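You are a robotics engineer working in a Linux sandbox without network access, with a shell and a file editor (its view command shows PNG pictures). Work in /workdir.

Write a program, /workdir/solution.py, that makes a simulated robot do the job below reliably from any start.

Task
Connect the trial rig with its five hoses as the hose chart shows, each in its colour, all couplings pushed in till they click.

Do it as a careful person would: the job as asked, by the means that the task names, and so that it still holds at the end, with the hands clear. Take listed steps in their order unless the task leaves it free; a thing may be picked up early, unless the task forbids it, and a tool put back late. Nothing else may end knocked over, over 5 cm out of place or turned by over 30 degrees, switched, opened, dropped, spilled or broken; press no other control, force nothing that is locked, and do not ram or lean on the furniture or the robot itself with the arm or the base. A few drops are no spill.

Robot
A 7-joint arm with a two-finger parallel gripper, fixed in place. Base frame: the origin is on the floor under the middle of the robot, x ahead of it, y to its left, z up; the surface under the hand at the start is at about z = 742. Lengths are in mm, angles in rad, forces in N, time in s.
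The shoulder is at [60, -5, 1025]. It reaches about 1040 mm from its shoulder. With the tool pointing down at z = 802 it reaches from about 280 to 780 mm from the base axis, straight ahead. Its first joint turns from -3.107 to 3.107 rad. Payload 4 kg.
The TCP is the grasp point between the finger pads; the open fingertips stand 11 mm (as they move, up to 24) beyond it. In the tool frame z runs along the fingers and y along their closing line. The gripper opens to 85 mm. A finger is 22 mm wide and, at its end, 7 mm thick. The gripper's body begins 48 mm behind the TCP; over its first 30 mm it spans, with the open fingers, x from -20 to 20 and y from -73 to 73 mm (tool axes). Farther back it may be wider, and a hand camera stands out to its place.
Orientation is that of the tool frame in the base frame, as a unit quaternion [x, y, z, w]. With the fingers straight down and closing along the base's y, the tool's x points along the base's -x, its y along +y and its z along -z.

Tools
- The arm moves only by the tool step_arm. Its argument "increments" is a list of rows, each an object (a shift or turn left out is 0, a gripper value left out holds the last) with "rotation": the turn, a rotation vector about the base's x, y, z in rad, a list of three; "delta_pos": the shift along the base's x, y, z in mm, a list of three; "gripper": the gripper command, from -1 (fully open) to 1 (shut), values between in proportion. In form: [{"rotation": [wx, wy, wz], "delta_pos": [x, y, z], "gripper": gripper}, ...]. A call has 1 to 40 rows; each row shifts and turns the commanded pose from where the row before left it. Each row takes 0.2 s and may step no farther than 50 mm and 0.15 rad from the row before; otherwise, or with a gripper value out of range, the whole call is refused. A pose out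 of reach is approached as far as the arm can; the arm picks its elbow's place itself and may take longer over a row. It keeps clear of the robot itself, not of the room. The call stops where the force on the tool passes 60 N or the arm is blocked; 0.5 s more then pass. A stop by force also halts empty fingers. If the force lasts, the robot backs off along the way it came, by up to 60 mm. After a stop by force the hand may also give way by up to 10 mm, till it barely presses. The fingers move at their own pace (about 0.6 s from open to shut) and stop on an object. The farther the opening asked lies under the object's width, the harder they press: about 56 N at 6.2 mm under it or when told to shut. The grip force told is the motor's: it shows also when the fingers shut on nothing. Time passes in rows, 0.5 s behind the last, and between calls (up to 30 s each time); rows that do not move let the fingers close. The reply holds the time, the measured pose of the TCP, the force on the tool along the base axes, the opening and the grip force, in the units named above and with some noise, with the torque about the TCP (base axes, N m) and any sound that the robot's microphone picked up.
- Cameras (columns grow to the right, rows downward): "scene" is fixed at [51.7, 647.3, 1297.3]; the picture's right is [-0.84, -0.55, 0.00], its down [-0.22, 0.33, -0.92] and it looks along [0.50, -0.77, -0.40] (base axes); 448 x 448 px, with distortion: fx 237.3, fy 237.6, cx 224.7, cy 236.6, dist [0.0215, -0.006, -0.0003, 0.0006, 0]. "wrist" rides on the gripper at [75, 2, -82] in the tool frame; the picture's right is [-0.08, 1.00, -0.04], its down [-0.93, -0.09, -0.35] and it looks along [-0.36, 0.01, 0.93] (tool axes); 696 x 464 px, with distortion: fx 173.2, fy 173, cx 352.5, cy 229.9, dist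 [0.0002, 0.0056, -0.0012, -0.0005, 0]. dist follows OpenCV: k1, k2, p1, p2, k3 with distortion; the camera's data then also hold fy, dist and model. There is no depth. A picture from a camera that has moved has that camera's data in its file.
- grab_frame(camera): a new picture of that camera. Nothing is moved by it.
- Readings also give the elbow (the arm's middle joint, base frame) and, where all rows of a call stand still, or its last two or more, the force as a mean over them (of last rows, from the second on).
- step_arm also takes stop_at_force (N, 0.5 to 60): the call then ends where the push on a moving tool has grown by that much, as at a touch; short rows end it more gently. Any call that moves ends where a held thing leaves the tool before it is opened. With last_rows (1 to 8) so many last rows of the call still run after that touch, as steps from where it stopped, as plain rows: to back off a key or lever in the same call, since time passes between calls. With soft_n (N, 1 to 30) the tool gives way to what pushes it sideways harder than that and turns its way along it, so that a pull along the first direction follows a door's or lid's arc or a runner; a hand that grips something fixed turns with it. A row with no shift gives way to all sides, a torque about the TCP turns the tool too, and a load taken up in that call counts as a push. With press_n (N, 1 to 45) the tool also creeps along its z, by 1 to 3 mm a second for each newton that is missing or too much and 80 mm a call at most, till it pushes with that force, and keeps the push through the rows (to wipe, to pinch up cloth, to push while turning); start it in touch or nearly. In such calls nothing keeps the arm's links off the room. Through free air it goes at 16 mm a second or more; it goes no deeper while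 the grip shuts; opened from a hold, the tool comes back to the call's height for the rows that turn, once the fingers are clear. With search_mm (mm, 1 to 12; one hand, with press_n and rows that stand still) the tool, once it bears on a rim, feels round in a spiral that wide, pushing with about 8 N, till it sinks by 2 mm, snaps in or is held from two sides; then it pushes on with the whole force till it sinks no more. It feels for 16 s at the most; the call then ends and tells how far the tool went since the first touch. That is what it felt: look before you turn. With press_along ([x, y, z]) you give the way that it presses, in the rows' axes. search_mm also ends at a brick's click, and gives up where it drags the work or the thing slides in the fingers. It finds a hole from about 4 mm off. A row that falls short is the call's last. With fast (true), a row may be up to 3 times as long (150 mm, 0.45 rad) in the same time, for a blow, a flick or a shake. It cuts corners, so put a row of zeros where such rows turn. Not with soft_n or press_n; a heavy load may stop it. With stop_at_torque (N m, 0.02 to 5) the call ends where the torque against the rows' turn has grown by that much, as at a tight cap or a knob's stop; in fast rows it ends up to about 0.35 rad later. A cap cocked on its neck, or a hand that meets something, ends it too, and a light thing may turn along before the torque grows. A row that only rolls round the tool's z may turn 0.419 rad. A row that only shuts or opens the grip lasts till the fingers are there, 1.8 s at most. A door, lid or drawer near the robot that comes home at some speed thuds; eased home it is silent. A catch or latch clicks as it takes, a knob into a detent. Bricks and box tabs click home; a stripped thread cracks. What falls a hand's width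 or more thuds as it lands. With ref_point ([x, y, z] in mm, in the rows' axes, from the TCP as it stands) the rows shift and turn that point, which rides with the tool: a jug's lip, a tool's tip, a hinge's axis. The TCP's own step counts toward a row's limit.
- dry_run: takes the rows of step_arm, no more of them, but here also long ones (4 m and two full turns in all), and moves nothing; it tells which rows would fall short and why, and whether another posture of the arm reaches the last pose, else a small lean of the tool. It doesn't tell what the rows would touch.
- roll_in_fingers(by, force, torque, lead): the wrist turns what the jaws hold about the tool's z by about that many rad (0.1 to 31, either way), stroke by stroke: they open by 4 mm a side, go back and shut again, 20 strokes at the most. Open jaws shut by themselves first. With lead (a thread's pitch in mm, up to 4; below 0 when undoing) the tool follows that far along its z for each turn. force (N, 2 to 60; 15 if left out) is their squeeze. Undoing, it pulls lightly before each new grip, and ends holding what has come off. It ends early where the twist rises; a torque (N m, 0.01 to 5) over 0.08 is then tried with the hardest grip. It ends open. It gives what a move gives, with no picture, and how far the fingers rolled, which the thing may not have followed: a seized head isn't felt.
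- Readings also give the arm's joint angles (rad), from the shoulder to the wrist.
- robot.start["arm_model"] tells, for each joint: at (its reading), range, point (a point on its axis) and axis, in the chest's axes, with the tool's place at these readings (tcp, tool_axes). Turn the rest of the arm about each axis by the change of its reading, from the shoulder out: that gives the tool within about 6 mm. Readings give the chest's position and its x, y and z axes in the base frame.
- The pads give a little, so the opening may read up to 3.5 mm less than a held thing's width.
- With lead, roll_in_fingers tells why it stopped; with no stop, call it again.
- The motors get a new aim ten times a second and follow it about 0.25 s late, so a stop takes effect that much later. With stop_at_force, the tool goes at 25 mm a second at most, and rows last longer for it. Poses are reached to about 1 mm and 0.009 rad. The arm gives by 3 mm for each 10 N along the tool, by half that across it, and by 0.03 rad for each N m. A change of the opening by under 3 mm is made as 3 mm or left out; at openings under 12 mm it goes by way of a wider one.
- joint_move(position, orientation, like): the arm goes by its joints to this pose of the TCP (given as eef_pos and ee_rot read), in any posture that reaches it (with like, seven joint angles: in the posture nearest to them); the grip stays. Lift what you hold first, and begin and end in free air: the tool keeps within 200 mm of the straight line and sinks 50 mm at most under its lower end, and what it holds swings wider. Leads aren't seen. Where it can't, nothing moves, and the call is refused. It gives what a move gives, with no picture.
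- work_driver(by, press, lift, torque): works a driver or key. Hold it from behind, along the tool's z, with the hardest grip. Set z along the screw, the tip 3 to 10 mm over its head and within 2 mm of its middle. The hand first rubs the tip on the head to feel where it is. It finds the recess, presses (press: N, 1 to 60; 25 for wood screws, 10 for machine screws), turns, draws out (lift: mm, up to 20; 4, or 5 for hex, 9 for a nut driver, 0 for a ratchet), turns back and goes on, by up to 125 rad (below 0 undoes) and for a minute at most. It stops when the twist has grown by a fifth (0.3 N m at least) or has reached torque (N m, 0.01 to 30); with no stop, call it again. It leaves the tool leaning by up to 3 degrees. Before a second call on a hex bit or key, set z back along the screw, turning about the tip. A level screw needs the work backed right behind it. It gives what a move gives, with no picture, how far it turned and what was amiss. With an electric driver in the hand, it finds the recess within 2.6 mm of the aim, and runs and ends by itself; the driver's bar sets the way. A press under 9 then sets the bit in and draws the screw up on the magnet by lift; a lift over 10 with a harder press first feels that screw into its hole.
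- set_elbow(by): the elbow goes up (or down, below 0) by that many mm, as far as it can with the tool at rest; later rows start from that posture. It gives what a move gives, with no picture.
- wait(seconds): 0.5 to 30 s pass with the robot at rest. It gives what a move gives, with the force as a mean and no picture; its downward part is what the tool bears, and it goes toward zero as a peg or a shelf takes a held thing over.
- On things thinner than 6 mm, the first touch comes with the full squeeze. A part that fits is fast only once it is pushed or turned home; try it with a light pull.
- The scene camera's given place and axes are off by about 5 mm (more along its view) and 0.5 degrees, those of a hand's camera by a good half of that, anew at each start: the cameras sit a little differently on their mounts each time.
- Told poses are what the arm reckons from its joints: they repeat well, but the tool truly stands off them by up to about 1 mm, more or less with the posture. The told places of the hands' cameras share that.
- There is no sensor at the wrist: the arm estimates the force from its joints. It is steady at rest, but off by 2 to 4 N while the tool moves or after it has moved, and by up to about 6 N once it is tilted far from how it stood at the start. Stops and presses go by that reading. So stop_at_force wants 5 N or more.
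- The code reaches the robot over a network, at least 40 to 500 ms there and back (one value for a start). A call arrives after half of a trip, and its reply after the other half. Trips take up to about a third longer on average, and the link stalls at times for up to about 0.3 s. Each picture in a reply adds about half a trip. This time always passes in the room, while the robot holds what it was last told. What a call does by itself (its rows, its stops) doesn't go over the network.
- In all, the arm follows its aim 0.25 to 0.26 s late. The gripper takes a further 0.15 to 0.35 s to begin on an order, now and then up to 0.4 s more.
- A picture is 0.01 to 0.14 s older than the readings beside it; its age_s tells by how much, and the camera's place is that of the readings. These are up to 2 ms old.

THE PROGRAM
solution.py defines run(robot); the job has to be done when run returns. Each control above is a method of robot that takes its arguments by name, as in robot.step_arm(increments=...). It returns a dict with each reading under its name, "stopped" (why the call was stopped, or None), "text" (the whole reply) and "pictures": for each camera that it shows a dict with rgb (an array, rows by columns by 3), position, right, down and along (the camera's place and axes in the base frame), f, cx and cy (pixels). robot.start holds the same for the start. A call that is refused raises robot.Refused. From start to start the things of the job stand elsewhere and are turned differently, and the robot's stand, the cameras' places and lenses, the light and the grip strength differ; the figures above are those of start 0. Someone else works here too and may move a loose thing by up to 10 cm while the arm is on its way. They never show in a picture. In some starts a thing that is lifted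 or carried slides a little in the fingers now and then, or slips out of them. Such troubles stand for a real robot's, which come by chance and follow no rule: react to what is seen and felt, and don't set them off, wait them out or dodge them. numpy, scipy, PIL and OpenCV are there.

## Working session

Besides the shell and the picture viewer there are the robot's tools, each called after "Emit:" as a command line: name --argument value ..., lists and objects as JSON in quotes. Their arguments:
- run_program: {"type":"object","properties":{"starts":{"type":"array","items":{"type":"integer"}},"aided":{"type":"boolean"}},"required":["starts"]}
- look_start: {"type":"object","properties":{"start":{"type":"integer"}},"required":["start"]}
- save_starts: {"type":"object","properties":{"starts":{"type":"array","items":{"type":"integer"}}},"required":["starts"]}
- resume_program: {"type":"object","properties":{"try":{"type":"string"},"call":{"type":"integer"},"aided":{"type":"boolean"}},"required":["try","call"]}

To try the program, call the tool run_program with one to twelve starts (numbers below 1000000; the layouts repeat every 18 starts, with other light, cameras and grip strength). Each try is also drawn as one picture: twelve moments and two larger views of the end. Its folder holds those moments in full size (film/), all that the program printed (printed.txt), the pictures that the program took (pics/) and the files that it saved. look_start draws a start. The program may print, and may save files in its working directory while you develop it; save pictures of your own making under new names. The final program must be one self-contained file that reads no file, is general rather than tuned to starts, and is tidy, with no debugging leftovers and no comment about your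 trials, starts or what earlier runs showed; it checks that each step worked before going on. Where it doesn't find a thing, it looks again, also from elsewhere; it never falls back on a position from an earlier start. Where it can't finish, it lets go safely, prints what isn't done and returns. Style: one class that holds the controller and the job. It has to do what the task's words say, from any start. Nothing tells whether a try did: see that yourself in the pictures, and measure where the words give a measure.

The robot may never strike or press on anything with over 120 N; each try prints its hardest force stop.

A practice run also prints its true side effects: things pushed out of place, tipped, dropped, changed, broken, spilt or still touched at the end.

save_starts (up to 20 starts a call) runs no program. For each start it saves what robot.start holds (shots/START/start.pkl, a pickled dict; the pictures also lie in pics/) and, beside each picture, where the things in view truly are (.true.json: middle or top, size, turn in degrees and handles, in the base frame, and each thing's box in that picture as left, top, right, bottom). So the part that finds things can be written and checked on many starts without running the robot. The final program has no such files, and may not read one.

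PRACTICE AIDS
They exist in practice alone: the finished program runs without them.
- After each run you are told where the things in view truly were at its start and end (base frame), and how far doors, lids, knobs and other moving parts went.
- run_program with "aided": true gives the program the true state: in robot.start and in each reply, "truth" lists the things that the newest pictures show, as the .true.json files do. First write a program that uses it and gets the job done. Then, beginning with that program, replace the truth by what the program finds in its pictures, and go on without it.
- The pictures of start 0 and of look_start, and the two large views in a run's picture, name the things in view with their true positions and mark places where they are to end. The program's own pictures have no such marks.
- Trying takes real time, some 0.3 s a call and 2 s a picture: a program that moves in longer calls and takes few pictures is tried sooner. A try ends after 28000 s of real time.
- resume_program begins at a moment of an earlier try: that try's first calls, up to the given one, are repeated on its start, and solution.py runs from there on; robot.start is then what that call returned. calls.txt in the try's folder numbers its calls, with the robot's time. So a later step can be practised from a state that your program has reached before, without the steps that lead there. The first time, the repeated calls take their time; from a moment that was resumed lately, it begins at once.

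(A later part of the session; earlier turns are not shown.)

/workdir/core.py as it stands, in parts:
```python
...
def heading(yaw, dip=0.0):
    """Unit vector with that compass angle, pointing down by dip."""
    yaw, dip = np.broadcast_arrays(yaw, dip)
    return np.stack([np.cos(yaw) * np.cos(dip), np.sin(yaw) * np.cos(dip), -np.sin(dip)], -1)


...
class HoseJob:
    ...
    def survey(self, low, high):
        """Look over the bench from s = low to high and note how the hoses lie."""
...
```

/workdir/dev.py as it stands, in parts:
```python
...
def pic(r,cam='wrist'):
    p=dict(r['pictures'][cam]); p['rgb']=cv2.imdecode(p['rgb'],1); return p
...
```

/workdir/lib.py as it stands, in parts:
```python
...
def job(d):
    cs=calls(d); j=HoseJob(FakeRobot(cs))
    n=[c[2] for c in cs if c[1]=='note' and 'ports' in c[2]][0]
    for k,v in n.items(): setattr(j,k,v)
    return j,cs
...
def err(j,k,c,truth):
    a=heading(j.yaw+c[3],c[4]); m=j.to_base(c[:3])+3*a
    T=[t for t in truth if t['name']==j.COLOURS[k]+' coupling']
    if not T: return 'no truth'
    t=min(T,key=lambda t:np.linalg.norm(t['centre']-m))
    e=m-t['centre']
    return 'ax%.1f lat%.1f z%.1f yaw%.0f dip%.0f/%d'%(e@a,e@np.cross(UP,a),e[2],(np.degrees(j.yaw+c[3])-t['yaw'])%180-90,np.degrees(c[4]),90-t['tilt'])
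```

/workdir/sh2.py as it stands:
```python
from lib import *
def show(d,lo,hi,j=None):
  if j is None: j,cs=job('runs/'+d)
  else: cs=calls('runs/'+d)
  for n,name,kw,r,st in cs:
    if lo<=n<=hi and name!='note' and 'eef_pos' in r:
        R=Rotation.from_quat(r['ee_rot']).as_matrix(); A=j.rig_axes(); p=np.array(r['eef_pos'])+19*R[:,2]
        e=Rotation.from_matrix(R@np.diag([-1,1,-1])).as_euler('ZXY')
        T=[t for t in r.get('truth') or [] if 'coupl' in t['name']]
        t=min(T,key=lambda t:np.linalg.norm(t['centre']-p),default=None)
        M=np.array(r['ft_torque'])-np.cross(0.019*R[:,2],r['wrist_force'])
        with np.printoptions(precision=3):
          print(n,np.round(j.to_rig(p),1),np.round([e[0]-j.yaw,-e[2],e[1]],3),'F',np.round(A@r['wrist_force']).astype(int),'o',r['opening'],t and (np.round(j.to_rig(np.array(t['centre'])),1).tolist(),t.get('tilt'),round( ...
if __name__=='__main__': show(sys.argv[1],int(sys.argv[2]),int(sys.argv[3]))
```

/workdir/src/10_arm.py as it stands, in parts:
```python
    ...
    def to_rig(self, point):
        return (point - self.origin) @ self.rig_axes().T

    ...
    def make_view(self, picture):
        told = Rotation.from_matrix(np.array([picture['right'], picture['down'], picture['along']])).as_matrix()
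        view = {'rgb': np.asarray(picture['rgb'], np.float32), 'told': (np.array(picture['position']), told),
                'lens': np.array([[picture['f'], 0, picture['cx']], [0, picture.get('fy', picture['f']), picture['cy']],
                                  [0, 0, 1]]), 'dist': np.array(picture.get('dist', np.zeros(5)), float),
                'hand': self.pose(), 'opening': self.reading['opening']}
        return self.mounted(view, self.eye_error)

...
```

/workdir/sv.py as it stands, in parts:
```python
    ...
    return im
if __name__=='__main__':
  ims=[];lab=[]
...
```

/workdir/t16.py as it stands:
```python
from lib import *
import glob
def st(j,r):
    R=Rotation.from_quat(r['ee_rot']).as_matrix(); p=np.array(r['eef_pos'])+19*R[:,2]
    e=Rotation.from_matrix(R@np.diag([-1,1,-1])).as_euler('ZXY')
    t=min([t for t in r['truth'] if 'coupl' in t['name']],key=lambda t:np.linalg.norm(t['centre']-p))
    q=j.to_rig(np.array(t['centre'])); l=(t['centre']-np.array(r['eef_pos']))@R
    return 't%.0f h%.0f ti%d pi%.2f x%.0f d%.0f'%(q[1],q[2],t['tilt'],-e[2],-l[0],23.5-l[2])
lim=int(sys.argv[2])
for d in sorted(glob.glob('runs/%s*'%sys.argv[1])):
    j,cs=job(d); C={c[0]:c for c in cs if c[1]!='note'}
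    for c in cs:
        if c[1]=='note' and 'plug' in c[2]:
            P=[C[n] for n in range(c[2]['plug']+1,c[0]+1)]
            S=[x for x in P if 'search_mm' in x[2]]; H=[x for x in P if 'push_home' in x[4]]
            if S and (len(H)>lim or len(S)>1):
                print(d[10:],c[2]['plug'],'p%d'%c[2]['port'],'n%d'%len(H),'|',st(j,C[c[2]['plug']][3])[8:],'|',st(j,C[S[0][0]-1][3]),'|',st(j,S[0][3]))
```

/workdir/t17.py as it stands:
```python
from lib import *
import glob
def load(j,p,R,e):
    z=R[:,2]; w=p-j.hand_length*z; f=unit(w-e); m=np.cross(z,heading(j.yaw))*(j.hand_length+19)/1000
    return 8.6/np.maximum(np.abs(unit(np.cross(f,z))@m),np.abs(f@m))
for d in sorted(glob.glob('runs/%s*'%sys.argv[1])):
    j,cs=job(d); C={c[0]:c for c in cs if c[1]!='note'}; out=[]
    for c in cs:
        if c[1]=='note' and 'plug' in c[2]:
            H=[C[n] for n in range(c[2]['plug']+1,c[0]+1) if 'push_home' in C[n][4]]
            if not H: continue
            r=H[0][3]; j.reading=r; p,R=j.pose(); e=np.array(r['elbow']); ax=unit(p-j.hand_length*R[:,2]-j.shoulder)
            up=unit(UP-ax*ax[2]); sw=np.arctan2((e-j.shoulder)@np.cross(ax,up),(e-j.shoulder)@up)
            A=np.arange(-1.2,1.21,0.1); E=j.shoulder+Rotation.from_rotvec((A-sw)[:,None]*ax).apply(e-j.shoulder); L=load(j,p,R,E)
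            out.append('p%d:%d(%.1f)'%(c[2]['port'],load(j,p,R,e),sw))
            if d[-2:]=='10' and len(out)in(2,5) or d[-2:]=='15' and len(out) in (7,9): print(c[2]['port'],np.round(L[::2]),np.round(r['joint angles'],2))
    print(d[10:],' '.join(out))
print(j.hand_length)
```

```bash
cd /workdir && cat lib.py; python3 sh2.py 016_start1 207 226; echo; python3 sh2.py 016_start3 192 215; echo; python3 sh2.py 016_start12 561 580
```

```text
from dev import *
from core import *
import time,sys
np.set_printoptions(suppress=True,linewidth=200,precision=2)
COL=np.array([[255,230,0],[0,220,60],[255,40,40],[60,110,255],[255,255,255]])
def job(d):
    cs=calls(d); j=HoseJob(FakeRobot(cs))
    n=[c[2] for c in cs if c[1]=='note' and 'ports' in c[2]][0]
    for k,v in n.items(): setattr(j,k,v)
    return j,cs
def views(j,cs,lo=0,hi=10**9):
    V=[]
    for c in cs:
        if 'eef_pos' in c[3]: j.reading=c[3]
        if c[0]>hi: break
        if c[1]=='grab_frame' and lo<c[0]: V.append(j.make_view(pic(c[3]))); V[-1]['n']=c[0]; V[-1]['truth']=c[3].get('truth')
    return V
def err(j,k,c,truth):
    a=heading(j.yaw+c[3],c[4]); m=j.to_base(c[:3])+3*a
    T=[t for t in truth if t['name']==j.COLOURS[k]+' coupling']
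    if not T: return 'no truth'
    t=min(T,key=lambda t:np.linalg.norm(t['centre']-m))
    e=m-t['centre']
    return 'ax%.1f lat%.1f z%.1f yaw%.0f dip%.0f/%d'%(e@a,e@np.cross(UP,a),e[2],(np.degrees(j.yaw+c[3])-t['yaw'])%180-90,np.degrees(c[4]),90-t['tilt'])
207 [249.9  98.2   9.1] [-0.292  0.3    0.005] F [ 2 -1  3] o 16.4 ([251.3, 92.2, 8.9], 90, -15)  
208 [249.4  98.4 310.4] [-0.29   0.298  0.003] F [ 2 -2  0] o 16.4 ([251.3, 92.2, 309.9], 90, -16)  
209 [274.6  58.2 310. ] [ 0.004  0.303 -0.003] F [ 2  1 -1] o 16.4 ([274.8, 51.9, 309.9], 90, 1)  
210 [274.7  52.3  78.6] [ 0.002  0.303 -0.002] F [1 0 1] o 16.4 ([274.8, 45.9, 78.9], 90, 1)  
211 [270.2  36.4  39.1] [ 0.002  0.303 -0.004] F [3 0 0] o 16.4 ([270.6, 30.0, 38.9], 90, 1)  
212 [270.4  37.4  39.6] [ 0.004  0.303 -0.003] F [1 0 0] o 16.0 ([270.6, 31.0, 39.9], 90, 1)  
213 [270.2  37.3  39.7] [ 0.002  0.303 -0.004] F [ 2  0 -1] o 16.0 ([270.6, 31.0, 39.9], 90, 1)  
214 [271.2  20.   39. ] [ 0.009  0.295 -0.01 ] F [1 0 0] o 16.0 ([271.4, 13.9, 38.9], 91, 1)  it sank and bear
215 [271.   20.1  38.8] [ 0.002  0.299 -0.002] F [1 3 1] o 16.0 ([271.4, 13.9, 38.9], 91, 1)  
216 [271.   20.   38.9] [ 0.002  0.299 -0.002] F [2 5 2] o 16.0 ([271.4, 13.9, 38.9], 91, 1)  
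217 [271.  20.  39.] [ 0.004  0.289 -0.003] F [ 3 12  3] o 16.0 ([271.4, 13.9, 38.9], 91, 1)  
218 [271.   17.8  38.7] [-0.005  0.295  0.003] F [ 4 14  3] o 16.0 ([271.3, 10.9, 38.9], 91, 0)  
219 [270.9  15.5  38.7] [-0.001  0.295  0.004] F [ 3 18  3] o 16.0 ([271.3, 8.9, 38.9], 91, 1) snap 
220 [270.9  15.5  38.8] [-0.001  0.297  0.004] F [2 1 0] o 16.0 ([271.3, 8.9, 38.9], 91, 0)  
221 [270.8  15.5  38.8] [-0.001  0.297  0.004] F [2 1 0] o 26.1 ([271.3, 8.9, 38.9], 91, 0)  
222 [271.1  33.2 130.9] [-0.001  0.297  0.004] F [ 1 -2  0] o 26.1 ([271.3, 8.9, 38.9], 91, 0)  
223 [ -9.3 184.1 152.3] [ 0.002  0.046 -0.004] F [ 2 -1  0] o 85.0 ([191.6, 34.9, 8.9], 90, 15)  
225 [166.3 184.4 152.3] [0.002 0.048 0.   ] F [2 0 0] o 85.0 ([191.6, 34.9, 8.9], 90, 15)  

192 [722.   71.7   8. ] [-0.101  0.3   -0.002] F [ 0 -1  2] o 16.5 ([722.7, 67.0, 7.6], 90, -6)  
193 [721.9  72.7 309.9] [-0.101  0.3   -0.002] F [ 1 -1  0] o 16.5 ([722.8, 68.0, 308.6], 96, -6)  
194 [ 90.6  58.2 308.1] [ 0.004  0.301 -0.006] F [0 0 0] o 16.5 ([91.0, 53.8, 306.6], 96, 0)  
195 [91.  53.4 76.4] [ 0.006  0.301 -0.004] F [-1  0  2] o 16.5 ([90.8, 48.8, 75.6], 96, 0)  
196 [96.1 36.9 37.5] [ 0.004  0.301 -0.004] F [1 0 1] o 16.5 ([96.3, 32.6, 36.6], 96, 0)  
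197 [93.3 36.8 38. ] [ 0.006  0.301 -0.004] F [-1 -2  0] o 16.5 ([93.3, 32.7, 36.6], 96, 0)  
198 [93.7 36.6 38.1] [ 0.004  0.301 -0.004] F [-1 -1  0] o 16.5 ([94.2, 31.7, 36.6], 96, 0)  
199 [93.9 16.6 42.3] [-0.     0.267 -0.022] F [ 2  5 -2] o 16.5 ([93.6, 13.7, 38.6], 90, 0)  
200 [94.  16.3 42.7] [0.003 0.299 0.002] F [-1  7 -1] o 16.5 ([93.6, 13.7, 38.6], 90, 0)  
201 [94.  16.4 42.7] [0.003 0.301 0.001] F [-2  6 -1] o 16.5 ([93.6, 13.7, 38.6], 90, 0)  
202 [93.6 15.5 42.4] [-0.004  0.293 -0.005] F [ 1 10  1] o 16.5 ([93.6, 13.7, 37.6], 91, 0)  
203 [93.8 12.  44.3] [ 0.     0.299 -0.001] F [ 1 11  4] o 15.8 ([93.6, 13.7, 37.6], 92, 0)  
204 [93.7 11.6 44.5] [ 0.     0.293 -0.003] F [ 3 18  6] o 15.8 ([93.6, 13.7, 37.6], 92, 0)  
205 [93.7 11.6 44.4] [-0.001  0.299  0.003] F [ 4 23  6] o 15.8 ([93.6, 13.7, 37.6], 92, -1)  
206 [93.5 11.8 44.6] [ 0.002  0.289 -0.004] F [ 5 29  7] o 15.8 ([93.6, 13.7, 37.6], 92, 0)  
207 [93.5 11.5 45. ] [ 0.002  0.259 -0.002] F [ 5 34  6] o 15.8 ([93.6, 13.7, 37.6], 90, 0)  
208 [93.4 11.4 45.2] [ 0.003  0.241 -0.   ] F [ 7 34  5] o 15.8 ([93.6, 13.7, 38.6], 90, 0)  
209 [93.4 11.5 44.9] [0.004 0.271 0.006] F [ 2 34  2] o 15.8 ([93.6, 13.7, 37.6], 91, 0)  
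210 [93.6 11.6 44.3] [-0.001  0.297  0.003] F [ 4 32  1] o 15.8 ([93.6, 13.7, 37.6], 92, -1)  
211 [93.3 11.9 44.4] [0.003 0.325 0.003] F [ 4 31  3] o 15.8 ([93.6, 13.7, 37.6], 93, -1)  
212 [93.3 12.1 44.5] [ 0.     0.358 -0.002] F [ 3 36  4] o 15.8 ([93.6, 13.7, 37.6], 93, -1)  
213 [93.6 11.8 45. ] [-0.002  0.39   0.001] F [ 1 35  5] o 15.8 ([93.6, 12.7, 37.6], 93, -1)  
214 [93.6 11.7 45.2] [0.    0.423 0.001] F [ 1 36  4] o 15.8 ([93.6, 12.7, 37.6], 93, -1)  
215 [93.4 11.6 45.5] [0.002 0.399 0.   ] F [-1 35  0] o 15.8 ([93.6, 13.7, 37.6], 92, -1)  

561 [457.2 107.4   8.7] [ 0.525  0.399 -0.002] F [-1  0  0] o 16.7 ([454.4, 102.5, 7.4], 90, 30)  
562 [456.8 107.1 306. ] [ 0.525  0.399 -0.002] F [-2  2  1] o 16.7 ([454.4, 102.5, 304.4], 90, 30)  
563 [389.4  57.4 305.2] [-0.004  0.397 -0.004] F [0 1 1] o 16.7 ([389.4, 52.1, 303.4], 90, 0)  
564 [390.3  52.7  72.7] [-0.002  0.397 -0.003] F [0 2 0] o 16.7 ([390.2, 47.0, 71.4], 90, 0)  
565 [395.8  37.1  34. ] [-0.002  0.397 -0.003] F [0 2 0] o 16.7 ([396.3, 31.6, 32.4], 90, 0)  
566 [395.1  36.7  37.8] [-0.004  0.397 -0.002] F [1 2 0] o 16.7 ([395.3, 31.7, 36.4], 90, 0)  
567 [394.2  37.9  38.5] [-0.004  0.397 -0.002] F [1 2 0] o 16.7 ([394.4, 32.8, 37.4], 90, 0)  
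568 [395.5  24.5  41.4] [0.    0.379 0.072] F [-3  9  8] o 16.7 ([394.6, 19.7, 37.4], 94, 0)  
569 [395.   24.8  40.7] [-0.003  0.399  0.002] F [-2  6  3] o 16.7 ([394.6, 19.7, 36.4], 96, 0)  
570 [395.2  24.8  40.6] [ 0.001  0.405 -0.001] F [-3  3  1] o 16.7 ([395.6, 19.7, 36.4], 96, 0)  
571 [395.2  24.7  40.8] [ 0.002  0.395 -0.005] F [ 0 11  5] o 16.7 ([395.6, 19.7, 36.4], 96, 0)  
572 [395.3  24.3  40.5] [ 0.004  0.387 -0.004] F [ 0 16  5] o 16.7 ([395.6, 19.7, 36.4], 97, 0)  
573 [395.1  23.5  40.1] [-0.005  0.397  0.002] F [ 1 22  3] o 16.7 ([394.6, 18.7, 35.4], 98, 0)  
574 [394.8  23.   39.4] [-0.001  0.393  0.001] F [ 1 26  4] o 16.7 ([394.6, 18.7, 34.4], 101, 0)  
575 [394.9  22.9  39.3] [0.001 0.383 0.   ] F [ 2 33  7] o 16.7 ([394.6, 18.7, 34.4], 101, 0)  
576 [395.   22.6  39.4] [ 0.005  0.37  -0.001] F [ 2 31  4] o 16.3 ([394.6, 18.7, 34.4], 101, 0)  
577 [395.   22.2  39.6] [0.001 0.34  0.001] F [-1 35  3] o 16.3 ([394.6, 18.7, 34.4], 101, 0)  
578 [395.   22.   40.1] [ 0.001  0.364 -0.   ] F [ 0 34  3] o 16.3 ([394.6, 18.7, 34.4], 101, 0)  
579 [394.7  21.9  40.7] [-0.003  0.405  0.004] F [ 1 33  6] o 16.3 ([394.6, 18.7, 34.4], 101, 0)  
580 [394.7  21.9  40.8] [ 0.     0.425 -0.002] F [ 0 34  7] o 16.3 ([394.6, 18.7, 34.4], 101, 0)  
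```

```bash
cd /workdir && python3 t16.py 016 14; python3 t17.py 016
```

```text
tart10 311 p0 n30 | i90 pi0.31 x7 d2 | t30 h41 ti90 pi0.31 x7 d2 | t15 h40 ti86 pi0.24 x7 d2
tart12 125 p4 n52 | i90 pi0.30 x5 d3 | t32 h37 ti90 pi0.30 x6 d2 | t21 h42 ti79 pi0.28 x5 d1
tart12 359 p5 n15 | i85 pi0.30 x6 d3 | t32 h38 ti85 pi0.30 x6 d4 | t20 h41 ti84 pi0.28 x6 d3
tart12 409 p0 n26 | i90 pi0.40 x5 d2 | t31 h38 ti90 pi0.40 x5 d1 | t20 h41 ti83 pi0.40 x3 d0
tart12 472 p3 n20 | i90 pi0.50 x7 d-1 | t32 h37 ti90 pi0.50 x8 d-2 | t19 h37 ti92 pi0.50 x7 d-1
tart12 561 p6 n48 | ti90 pi0.40 x5 d1 | t33 h37 ti90 pi0.40 x4 d2 | t20 h37 ti94 pi0.38 x3 d-1
tart12 646 p6 n61 | i90 pi0.60 x3 d-1 | t33 h36 ti90 pi0.60 x3 d-1 | t20 h32 ti106 pi0.60 x2 d-2
tart12 748 p6 n45 | ti104 pi0.60 x5 d2 | t32 h37 ti96 pi0.46 x6 d3 | t26 h10 ti104 pi0.45 x-21 d-21
tart13 211 p2 n27 | i90 pi0.30 x5 d2 | t32 h36 ti89 pi0.30 x3 d0 | t18 h40 ti87 pi0.26 x3 d1
tart2 264 p4 n50 | i87 pi0.60 x6 d-2 | t32 h39 ti89 pi0.63 x6 d-2 | t19 h34 ti102 pi0.62 x7 d-1
tart2 403 p1 n33 | i90 pi0.60 x5 d-2 | t32 h39 ti90 pi0.60 x4 d-1 | t19 h34 ti103 pi0.59 x5 d0
tart2 475 p2 n19 | i90 pi0.41 x5 d2 | t32 h38 ti91 pi0.41 x4 d1 | t19 h43 ti79 pi0.40 x4 d-1
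tart2 587 p0 n18 | ti90 pi0.41 x5 d2 | t32 h39 ti90 pi0.41 x4 d1 | t19 h43 ti79 pi0.41 x3 d1
tart2 676 p3 n47 | i89 pi0.60 x9 d-4 | t33 h30 ti54 pi0.67 x3 d-9 | t13 h28 ti25 pi0.53 x-3 d-10
tart3 192 p1 n72 | i90 pi0.30 x4 d3 | t32 h37 ti96 pi0.30 x4 d2 | t14 h39 ti90 pi0.27 x2 d0
tart3 395 p2 n57 | i90 pi0.40 x4 d2 | t32 h38 ti91 pi0.40 x5 d2 | t13 h38 ti91 pi0.38 x-0 d-2
tart1 p4:41(0.4) p1:32(0.5) p2:34(0.5) p5:49(0.4) p0:29(0.7) p3:37(0.6) p6:44(0.5) p8:53(0.5) p9:44(0.6) p7:42(0.6)
4 [36. 36. 34. 31. 28. 28. 41. 70. 50. 40. 34. 31. 28.] [-0.25  1.11 -1.21  1.9  -1.61 -1.11 -1.61]
0 [28. 28. 30. 32. 36. 44. 44. 39. 35. 32. 30. 29. 28.] [ 0.41  1.25 -1.14  1.24 -1.73 -1.29 -1.59]
tart10 p1:29(1.0) p4:30(1.0) p2:30(0.9) p5:31(1.0) p0:28(1.1) p0:28(1.1) p0:33(1.0)
tart11 p4:49(0.4) p1:36(0.5) p1:41(0.3)
tart12 p4:51(0.3) p4:68(-0.0) p1:39(0.4) p2:37(0.5) p5:43(0.5) p0:32(0.6) p3:52(0.3) p6:59(0.4) p6:38(0.2) p6:238(-0.1)
tart13 p4:43(0.4) p1:33(0.5) p2:33(0.6) p5:40(0.5) p0:29(0.7) p3:49(0.4) p6:44(0.5) p8:54(0.6) p9:37(0.7) p9:42(0.7)
tart14 p4:43(0.5) p1:35(0.5) p2:35(0.6) p5:46(0.5) p0:32(0.7) p3:48(0.4) p6:49(0.5) p8:38(0.6) p9:31(0.7) p9:29(0.7) p9:38(0.7) p9:85(0.7)
8 [33. 37. 43. 48. 39. 31. 27. 32. 42. 52. 42. 36. 32.] [-0.55  0.92 -0.9   1.83 -1.88 -0.71 -1.06]
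9 [30. 33. 37. 45. 54. 39. 29. 28. 31. 35. 38. 41. 40.] [-0.82  1.   -1.02  1.78 -1.88 -0.77 -0.78]
tart15 p4:42(0.4) p1:34(0.5) p2:33(0.6) p5:43(0.5) p0:31(0.7) p3:38(0.6) p8:47(0.7) p6:37(0.7) p9:38(0.8) p7:40(0.7)
tart2 p4:47(0.3) p4:75(-0.0) p1:72(0.0) p2:41(0.5) p5:78(0.3) p0:34(0.5) p3:73(0.1)
tart3 p1:36(0.6) p1:49(0.3) p4:54(0.4) p2:44(0.4) p2:57(0.3) p5:89(0.1)
tart5 
tart6 
tart7 p4:48(0.5) p1:49(0.3) p2:38(0.6) p5:43(0.6) p0:33(0.7) p3:53(0.4) p6:43(0.6) p8:31(0.7) p9:133(0.3) p7:39(0.7)
309.5003231016084
```

```bash
cd /workdir && cat > t19.py <<'E'
from lib import *
import glob
# force vs. depth along all pushes
for d in sorted(glob.glob('runs/%s*'%sys.argv[1])):
    j,cs=job(d); C={c[0]:c for c in cs if c[1]!='note'}; k=0
    for c in cs:
        if c[1]=='note' and 'plug' in c[2]:
            P=[C[n] for n in range(c[2]['plug']+1,c[0]+1)]
            H=[x for x in P if 'push_home' in x[4] or 'search_mm' in x[2]]
            if not H or 'search_mm' not in H[0][2]: continue
            k+=1
            if k>int(sys.argv[2]): continue
            out=[]
            for x in H[:11]:
                r=x[3]; p=np.array(r['eef_pos'])
                t=min([t for t in r['truth'] if 'coupl' in t['name']],key=lambda t:np.linalg.norm(t['centre']-p))
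                q=j.to_rig(np.array(t['centre']))
                out.append('%.0f/%+d/%d%s'%(23-q[1],t['tilt']-90,-np.array(r['wrist_force'])@heading(j.yaw),'*' if r.get('heard') else ''))
                if r.get('heard'): break
            print(d[14:],'G%d'%H[0][3]['gripper_force'],'%.0fs'%(H[0][3]['time_s']-C[H[0][0]-1][3]['time_s']),' '.join(out))
E
python3 t19.py 016 5
```

```text
1 G24 8s 9/+1/0 9/+1/3 9/+1/5 9/+1/11 12/+1/13 14/+1/17*
1 G24 10s 13/-1/1*
1 G24 8s 9/+2/0 9/+2/4 9/+3/5 9/+2/9 9/+2/15 10/+2/19 11/+2/24 14/+2/22*
1 G24 18s 9/-3/7 9/-3/5 9/-3/4 9/-3/12 9/-4/17 11/-3/22 13/-3/22*
1 G24 9s 10/+1/0 10/+1/4 10/+2/6 10/+1/9 10/+2/14 12/+1/15 14/+2/18*
10 G96 15s 7/+0/0 7/+0/4 7/+0/5 7/+0/11 7/+0/17 9/+0/21 10/+0/27 10/+0/27 11/-2/27 13/-2/28*
10 G96 11s 7/-2/0 8/-1/4 8/-1/5 8/-1/13 9/-1/18 9/-1/23 10/-1/26 13/+0/27*
10 G96 15s 7/-1/0 7/+0/3 7/+1/4 7/+1/11 8/+0/16 8/+1/20 10/+0/24 13/+1/26*
10 G96 18s 8/-3/7 8/-2/4 8/-2/4 8/-2/11 9/-2/17 9/-2/23 11/-2/28 14/-2/29*
10 G96 15s 8/-4/1 8/+0/2 8/+0/5 8/-1/11 8/-1/16 9/+0/19 9/+0/25 9/-1/27 10/-2/27 10/-3/27 10/-2/26
11 G76 14s 8/+0/1 8/+0/5 8/+1/4 8/+0/11 9/+0/16 9/+0/24 11/+1/28 13/+0/28*
11 G76 9s 8/+0/1 8/+1/3 8/+1/4 8/+1/12 9/+1/16 10/+1/20 10/+0/26 11/+1/29 14/+1/28*
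12 G92 10s 2/-11/1 3/+3/9 2/+5/4 2/+6/4 3/+5/12 3/+6/17 4/+6/21 5/+7/24 5/+7/29 5/+7/32 5/+6/33
12 G93 17s 6/+0/1 6/+1/3 6/+1/5 6/+1/11 7/+1/17 7/+1/21 8/+1/26 8/+1/30 9/+0/30 13/+0/28*
12 G92 10s 4/-7/1 3/-5/3 3/-5/5 3/-5/12 6/-5/14 6/-4/20 7/-2/21 9/-2/26 12/-1/25*
12 G92 10s 3/-6/3 2/-6/4 2/-5/4 3/-6/9 6/-5/11 6/-5/17 6/-6/26 7/-6/30 7/-5/33 8/-4/33 8/-5/34
12 G92 18s 3/-7/8 3/-7/3 3/-7/5 4/-7/12 4/-7/16 6/-6/17 6/-5/23 8/-3/25 8/-3/31 8/-4/30 8/-3/30
13 G73 13s 7/+0/-1 7/+0/5 7/+0/2 7/+0/5 7/+0/10 7/+0/17 9/+0/20 11/+1/23 14/+0/26*
13 G74 15s 7/-3/-3 8/+0/4 8/+0/4 8/+0/4 8/+0/10 8/+0/16 9/+0/19 11/+1/21 14/+0/24*
13 G74 8s 5/-3/-1 5/-1/3 5/-1/3 5/-1/4 7/-1/8 7/-1/13 9/-2/16 9/-1/22 9/-2/28 9/-1/30 9/-3/30
13 G73 14s 7/-4/0 7/-3/4 7/-3/3 7/-3/10 8/-4/17 8/-3/21 9/-4/27 9/-3/32 9/-4/35 9/-4/34 10/-4/32
13 G73 15s 7/-2/-2 8/+0/2 8/+1/3 8/+1/3 8/+0/9 8/+0/15 9/+1/17 11/+1/19 13/+0/20*
14 G32 10s 8/-2/0 8/+0/4 9/+1/5 9/+1/12 9/+1/17 10/+2/22 13/+2/22*
14 G32 8s 9/+0/2 9/+1/4 9/+1/4 9/+1/11 10/+1/15 13/+1/16*
14 G32 18s 9/-2/12 10/+0/4 10/+0/5 10/+0/11 12/-1/16 14/+0/18*
14 G32 8s 7/-5/0 7/-5/4 7/-5/6 7/-5/12 8/-4/17 10/-3/22 14/-2/22*
14 G33 18s 10/+0/9 10/+1/5 10/+1/6 10/+1/13 10/+1/19 14/+1/18*
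15 G50 18s 8/+0/4 8/+2/7 8/+2/6 8/+2/14 8/+2/23 9/+2/25 9/+2/31 11/+1/30 13/+1/29*
15 G49 8s 6/-1/0 6/-1/3 6/-1/3 6/-1/10 7/-1/14 8/-1/20 9/-1/22 11/-1/23 13/-1/26*
15 G49 17s 7/+2/0 7/+2/6 7/+2/3 7/+2/9 7/+1/16 8/+2/18 8/+1/25 8/+2/29 10/+0/31 13/+0/28*
15 G50 14s 7/-3/1 7/-3/6 7/-3/3 7/-3/11 7/-4/17 8/-3/22 8/-4/29 9/-3/31 9/-3/34 9/-4/32 9/-4/33
15 G49 18s 8/+0/10 8/+2/6 8/+2/6 8/+2/13 8/+1/20 9/+1/24 11/+2/25 14/+1/28*
2 G52 18s 4/+12/3 4/+13/7 4/+13/4 4/+13/11 4/+13/20 4/+15/25 4/+17/29 4/+18/31 4/+18/33 5/+18/34 5/+19/32
2 G53 18s 4/+13/9 4/+13/3 4/+13/6 4/+13/13 4/+13/20 4/+13/24 4/+15/30 4/+15/34 4/+15/31 4/+15/34 5/+14/32
2 G52 18s 4/-11/4 4/-11/5 4/-11/5 4/-11/11 5/-11/18 5/-11/22 5/-10/29 5/-10/33 5/-10/30 5/-10/33 6/-8/34
2 G52 18s 4/-5/4 4/-5/7 4/-5/3 4/-5/11 7/-4/13 7/-3/19 8/-2/23 9/-2/29 9/-1/32 9/+0/34 9/+1/35
2 G53 18s 4/-11/6 4/-12/5 4/-11/6 4/-11/11 5/-11/16 5/-11/22 5/-10/27 5/-10/33 5/-10/33 5/-10/31 6/-8/32
3 G32 18s 9/+0/4 9/+0/7 9/+0/5 9/+1/10 9/+2/10 9/+2/17 9/+2/23 9/+2/29 9/+0/33 9/+0/34 9/+1/34
3 G33 18s 11/-2/-1 11/+0/3 11/+0/5 11/+0/4 12/+0/10*
3 G32 19s 10/+1/7 10/+1/5 10/+1/5 10/+2/9 11/+2/13 11/+2/18 11/+1/26 11/+2/33 11/+1/31 11/-1/35 11/+1/33
3 G33 17s 13/+1/-3*
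7 G64 8s 10/+1/1 10/+1/5 10/+2/3 11/+1/10 13/+1/12*
7 G63 11s 13/-2/3*
7 G64 10s 12/+1/4*
7 G63 9s 8/-5/2 8/-3/3 8/-3/5 8/-4/13 9/-3/20 12/-3/21 13/-3/27*
7 G63 3s 8/-1/4 8/+0/2 8/+0/4 9/+0/11 13/+1/9*
```

```bash
cd /workdir && cat runs/016_start5/printed.txt | tail -5; dmesg 2>/dev/null | tail -3; cat /sys/fs/cgroup/memory.events 2>/dev/null; cat /sys/fs/cgroup/memory.max 2>/dev/null; ls runs/016_start1 runs/016_start1/film | head -40; du -sh runs; df -h /workdir | tail -1; python3 - <<'E'
import json,glob
f=sorted(glob.glob('/workdir/shots/0/*/*.true.json')+glob.glob('/workdir/shots/0/*.true.json'))[0]
d=json.load(open(f))
for t in (d if isinstance(d,list) else d.get('things',d)):
    if 'coupl' not in t['name'] and 'hose' not in t['name']: print({k:v for k,v in t.items() if k!='box'})
E
```

```text
runs/016_start1:
calls.pkl
calls.txt
film
film.png
log.txt
pics
printed.txt
solution.py

runs/016_start1/film:
00_0s.png
01_47s.png
02_81s.png
03_153s.png
04_223s.png
05_312s.png
06_458s.png
07_644s.png
08_841s.png
09_1055s.png
10_1245s.png
11_1427s.png
5.3G	runs
/dev/vda        252G  6.8G   75G   9% /
```

```bash
cd /workdir && dmesg | tail -5; ls runs/016_start5; python3 - <<'E'
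from lib import *
j,cs=job('runs/016_start1')
seen={}
for c in cs[:60]:
    for t in c[3].get('truth') or []:
        seen[(t['name'],tuple(np.round(t.get('centre',t.get('top',[0])))))]=t
for k,t in seen.items():
    if 'coupl' in t['name'] or 'hose' in t['name'] and 'chart' not in t['name']: continue
    print(t['name'],np.round(j.to_rig(np.array(t.get('centre',t.get('top'))))),t.get('size'))
E
```

```text
calls.pkl
calls.txt
film
film.png
log.txt
pics
printed.txt
solution.pybash: dmesg: command not found
```

View /workdir/runs/016_start1/film.png

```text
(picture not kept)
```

```bash
cd /workdir && cat sv.py dev.py t15.py; cp -r src src_016; cat > t20.py <<'E'
# offline survey replay: run:call -> ends, time, memory
from lib import *
import resource
def replay(j,cs,N):
    n,low,high=N['survey']; V=[]
    hi=[c[0] for c in cs if c[2] is N][0]
    it=iter([c for c in cs if n<c[0]<=hi and c[1]=='grab_frame'])
    C={c[0]:c for c in cs if c[1]!='note'}
    def look(*a,**k):
        c=next(it); j.reading=C[c[0]-1][3]; j.truth=c[3].get('truth'); j.T+=j.truth or []; return j.make_view(pic(c[3]))
    j.T=[]; j.look_from=look; j.take_posture=lambda:None; j.clicked=N['clicked']; j.survey(low,high)
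if __name__=='__main__':
  for a in sys.argv[1:]:
    d,n=a.split(':'); j,cs=job('runs/'+d); m0=resource.getrusage(0).ru_maxrss
    N=[c for c in cs if c[1]=='note' and 'survey' in c[2] and c[0]<=int(n)][-1][2]
    t=time.process_time(); replay(j,cs,N)
    print(a,'cpu %.1f'%(time.process_time()-t),'MB',m0//1000,resource.getrusage(0).ru_maxrss//1000)
    for e in j.ends: print('  ',j.COLOURS[e['colour']],e['pose'],e['whole'],e['port'],err(j,e['colour'],e['pose'],j.T))
E
python3 t20.py 016_start6:50
```

```text
from lib import *
def draw(j,n,grip=None,lo=-160,hi=1000):
    im=np.full((340,hi-lo,3),50,np.uint8); o=np.array([lo,-20])
    cv2.line(im,(0,20),(2000,20),(110,110,110)); cv2.line(im,(0,285),(2000,285),(110,110,110))
    for k,s in enumerate(j.ports): cv2.circle(im,(int(s-lo),12),6,(0,255,0) if k in n['clicked'] else (160,120,0),-1)
    B=np.vstack([np.c_[b,np.full(len(b),c)] for c,b in n['bodies'].items()])
    for b in B[np.argsort(B[:,2])]:
        cv2.circle(im,tuple((b[:2]-o).astype(int).tolist()),int(round(b[3])),(COL[int(b[4])]*np.clip(.55+b[2]/80,.3,1)).tolist(),-1)
    if grip is not None: cv2.circle(im,tuple((j.along(grip['pose'],grip['shift'])[:2]-o).astype(int).tolist()),18,(255,0,255),2)
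    return im
if __name__=='__main__':
  ims=[];lab=[]
  for a in sys.argv[1:]:
    d,lo,hi=a.split(':'); j,cs=job('runs/'+d); N=[c for c in cs if c[1]=='note']
    for i,c in enumerate(N):
        if 'survey' in c[2] and int(lo)<=c[0]<=int(hi):
            ims.append(draw(j,c[2],N[i+1][2].get('grip') if i+1<len(N) else None)); lab.append(d[4:]+':%d'%c[0])
  sheet(ims,3,fn='v/b.png',scale=0.42,labels=lab)
import numpy as np, cv2, json, pickle, glob
class Cam:
    def __init__(s,p):
        s.rgb=np.asarray(p['rgb']); s.pos=np.array(p['position'],float)
        s.R=np.array([p['right'],p['down'],p['along']],float)
        s.K=np.array([[p['f'],0,p['cx']],[0,p.get('fy',p['f']),p['cy']],[0,0,1.]]); s.d=np.array(p.get('dist',np.zeros(5)),float)
    def proj(s,P):
        P=np.asarray(P,float); q=(P-s.pos)@s.R.T
        z=np.maximum(q[...,2],1e-3); x=q[...,0]/z; y=q[...,1]/z; r2=np.minimum(x*x+y*y,6); k1,k2,p1,p2,k3=s.d
        g=1+k1*r2+k2*r2*r2
        return np.stack([s.K[0,0]*(x*g+2*p1*x*y+p2*(r2+2*x*x))+s.K[0,2], s.K[1,1]*(y*g+p1*(r2+2*y*y)+2*p2*x*y)+s.K[1,2]],-1)
    def ray(s,uv):
        uv=np.asarray(uv,float)
        n=cv2.undistortPointsIter(uv.reshape(-1,1,2),s.K,s.d,None,None,(3,50,1e-8)).reshape(-1,2)
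        v=np.c_[n,np.ones(len(n))]@s.R; v/=np.linalg.norm(v,axis=1,keepdims=True)
        return v.reshape(uv.shape[:-1]+(3,))
    def onz(s,uv,z):
        v=s.ray(uv); return s.pos+v*((z-s.pos[2])/v[...,2:3])
    def sample(s,P):
        uv=s.proj(P).astype(np.float32); return cv2.remap(s.rgb,uv[...,0],uv[...,1],cv2.INTER_CUBIC)
def load(fn):
    p=json.load(open(fn.replace('.png','.json'))); p['rgb']=cv2.imread(fn)[...,::-1].copy(); return p
def tri(cs,uvs):
    A=np.zeros((3,3));b=np.zeros(3)
    for c,uv in zip(cs,uvs):
        v=c.ray(uv); M=np.eye(3)-np.outer(v,v); A+=M;b+=M@c.pos
    P=np.linalg.solve(A,b); return P,[np.round(c.proj(P)-uv,1) for c,uv in zip(cs,uvs)]
def save(fn,rgb): cv2.imwrite(fn,np.ascontiguousarray(rgb[...,::-1]))
def sheet(ims,cols,fn='v/a.png',scale=1.0,labels=None):
    ims=[cv2.resize(np.ascontiguousarray(m),None,fx=scale,fy=scale,interpolation=cv2.INTER_AREA if scale<1 else cv2.INTER_CUBIC) for m in ims]
    H=max(m.shape[0] for m in ims);W=max(m.shape[1] for m in ims)
    rows=(len(ims)+cols-1)//cols; out=np.zeros((rows*H,cols*W,3),np.uint8)
    for i,m in enumerate(ims):
        if m.ndim==2: m=np.dstack([m]*3)
        m=np.ascontiguousarray(m); cv2.putText(m,str(labels[i] if labels else i),(4,16),0,0.5,(255,255,0),1)
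        out[i//cols*H:i//cols*H+m.shape[0],i%cols*W:i%cols*W+m.shape[1]]=m
    save(fn,out)
def calls(d):
    out=[]
    with open(d+'/calls.pkl','rb') as f:
        while True:
            try: out.append(pickle.load(f))
            except Exception: break
    return out
def pic(r,cam='wrist'):
    p=dict(r['pictures'][cam]); p['rgb']=cv2.imdecode(p['rgb'],1); return p
class FakeRobot:
    def __init__(s,cs):
        s.start=dict(cs[0][3]); s.start['pictures']={k:pic(cs[0][3],k) for k in cs[0][3]['pictures']}
from lib import *
import glob
for d in sorted(glob.glob('runs/%s*'%sys.argv[1])):
    j,cs=job(d); out=[]; ts=[]
    for c in cs:
        if c[1]=='note' and 'survey' in c[2]:
            for e in c[2]['ends']:
                p=e['pose']
                if p[2]>28 and p[1]<35 and np.abs(j.ports-p[0]).min()<8:
                    ts.append(p[1])
                    if e['port'] is None or p[1]>18: out.append('%d %s %s p%s w%d'%(c[0],j.COLOURS[e['colour']][0],np.round(p,1),e['port'],e['whole']))
    if ts: print(d[5:],len(ts),np.round(np.percentile(ts,[5,50,95]),1),'f',j.focal,out[:3])
016_start6:50 cpu 10.9 MB 137 643
   yellow [ 55.14 222.83   8.99  -0.1   -0.07] False None ax0.1 lat0.1 z-0.6 yaw0 dip-4/-1
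   yellow [ -2.9  219.82   8.61   0.02  -0.04] False None ax-0.1 lat-0.5 z-1.1 yaw-3 dip-2/0
   green [139.2   58.17   8.1   -0.03   0.  ] True None ax-0.2 lat0.2 z-1.7 yaw1 dip0/0
   green [71.51 67.14  8.1   0.03  0.  ] True None ax-0.3 lat-0.3 z-1.7 yaw-0 dip0/0
   red [243.98  68.58   8.1   -0.13   0.  ] True None ax0.6 lat-0.4 z-1.7 yaw0 dip0/0
   red [342.82 101.08   8.1   -0.53   0.  ] True None ax0.1 lat-1.4 z-1.7 yaw-0 dip0/0
   blue [482.9   58.41   8.1   -0.41   0.  ] True None ax0.1 lat-0.7 z-1.7 yaw1 dip0/0
   blue [460.67  49.32   8.1   -0.73   0.  ] True None ax-0.4 lat-0.9 z-1.7 yaw-1 dip0/0
   white [653.79  33.15   8.1    0.49   0.  ] True None ax-0.7 lat1.2 z-1.7 yaw1 dip0/0
   white [589.66  75.42   8.26   0.5    0.01] True None ax-0.9 lat0.5 z-1.6 yaw-0 dip1/0
```

```bash
cd /workdir && cat > t21.py <<'E'
from lib import *
import glob
for d in sorted(glob.glob('runs/015*')+glob.glob('runs/016*')):
    j,cs=job(d); g=np.diff(j.ports); L=[];P=[]
    for c in cs:
        for t in c[3].get('truth') or []:
            if 'coupl' in t['name'] and abs(t.get('tilt',0)-90)<=1:
                q=j.to_rig(np.array(t['centre'])); sz=t['size']
                if q[2]<12: L.append(q[2])
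                elif q[1]<11.5: P.append([q[0]-j.ports[np.abs(j.ports-q[0]).argmin()],q[1],q[2]])
    W=[c[2]['grip'].get('width',0) for c in cs if c[1]=='note' and 'take' in c[2]]
    print(d[4:],'sc %.3f span %.3f'%(g[[1,3,5,6]].mean()/51.55,j.ports[-1]/645),'lying %.1f'%np.median(L),'plug',np.round(np.mean(P,0),1) if P else '','w %.1f'%np.median(W),sz,np.round(g))
E
python3 t21.py
```

```text
/015_start0 sc 1.005 span 0.998 lying 8.3 plug [-0.6  9.1 38.4] w 16.3 [16.0, 16.0, 46.0] [ 94.  52.  72.  52.  72.  51.  51.  89. 109.]
/015_start4 sc 1.022 span 1.000 lying 7.1 plug [ 0.5  9.8 38.2] w 16.6 [17.0, 17.0, 47.0] [ 93.  53.  72.  53.  71.  52.  52.  88. 110.]
/015_start8 sc 1.026 span 1.001 lying 6.6 plug [-0.5 11.1 38.1] w 16.8 [17.0, 17.0, 47.0] [ 94.  53.  72.  53.  71.  52.  52.  88. 110.]
/015_start9 sc 1.003 span 1.000 lying 8.8 plug [ 2.1  9.  38.9] w 16.4 [16.0, 16.0, 46.0] [ 93.  52.  73.  52.  73.  51.  51.  89. 110.]
/016_start1 sc 0.992 span 1.000 lying 8.9 plug [ 0.6  9.4 39.1] w 16.0 [16.0, 16.0, 46.0] [ 94.  52.  73.  52.  74.  51.  51.  89. 110.]
/016_start10 sc 0.968 span 1.000 lying 9.4 plug [ 0.6  9.4 39.4] w 15.6 [16.0, 16.0, 45.0] [ 95.  50.  75.  50.  75.  49.  49.  91. 110.]
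/016_start11 sc 0.964 span 0.998 lying 9.6 plug [ 0.2  8.4 38.4] w 15.5 [16.0, 16.0, 45.0] [ 95.  50.  75.  50.  76.  49.  49.  91. 110.]
/016_start12 sc 1.029 span 1.000 lying 7.4 plug [ 0.4  9.7 38.4] w 16.7 [17.0, 17.0, 48.0] [ 93.  54.  71.  54.  71.  53.  53.  88. 110.]
/016_start13 sc 1.001 span 1.000 lying 7.6 plug [-0.6  9.2 38.4] w 16.3 [16.0, 16.0, 46.0] [ 94.  52.  73.  52.  73.  51.  51.  89. 110.]
/016_start14 sc 0.989 span 0.999 lying 8.1 plug [-0.1  9.5 38.2] w 16.0 [16.0, 16.0, 46.0] [ 94.  51.  73.  51.  74.  50.  51.  89. 110.]
/016_start15 sc 1.015 span 0.999 lying 7.6 plug [ 0.4  9.7 37.8] w 16.4 [17.0, 17.0, 47.0] [ 94.  53.  72.  53.  72.  52.  52.  88. 110.]
/016_start2 sc 0.996 span 1.001 lying 9.1 plug [ 0.2  9.7 39. ] w 15.9 [16.0, 16.0, 46.0] [ 94.  52.  73.  52.  73.  51.  51.  89. 110.]
/016_start3 sc 0.998 span 1.000 lying 7.6 plug [ 0.3 10.2 37.7] w 16.5 [16.0, 16.0, 46.0] [ 94.  52.  73.  52.  73.  51.  51.  89. 110.]
/016_start5 sc 0.984 span 1.000 lying 8.7 plug  w 16.1 [16.0, 16.0, 45.0] [ 95.  51.  74.  51.  74.  50.  50.  90. 110.]
/016_start6 sc 0.960 span 1.000 lying 9.8 plug  w 15.6 [16.0, 16.0, 44.0] [ 95.  50.  75.  50.  76.  49.  49.  91. 110.]
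/016_start7 sc 1.037 span 1.000 lying 7.4 plug [-0.2 10.1 38.6] w 16.8 [17.0, 17.0, 48.0] [ 93.  54.  71.  54.  70.  53.  53.  87. 110.]
```

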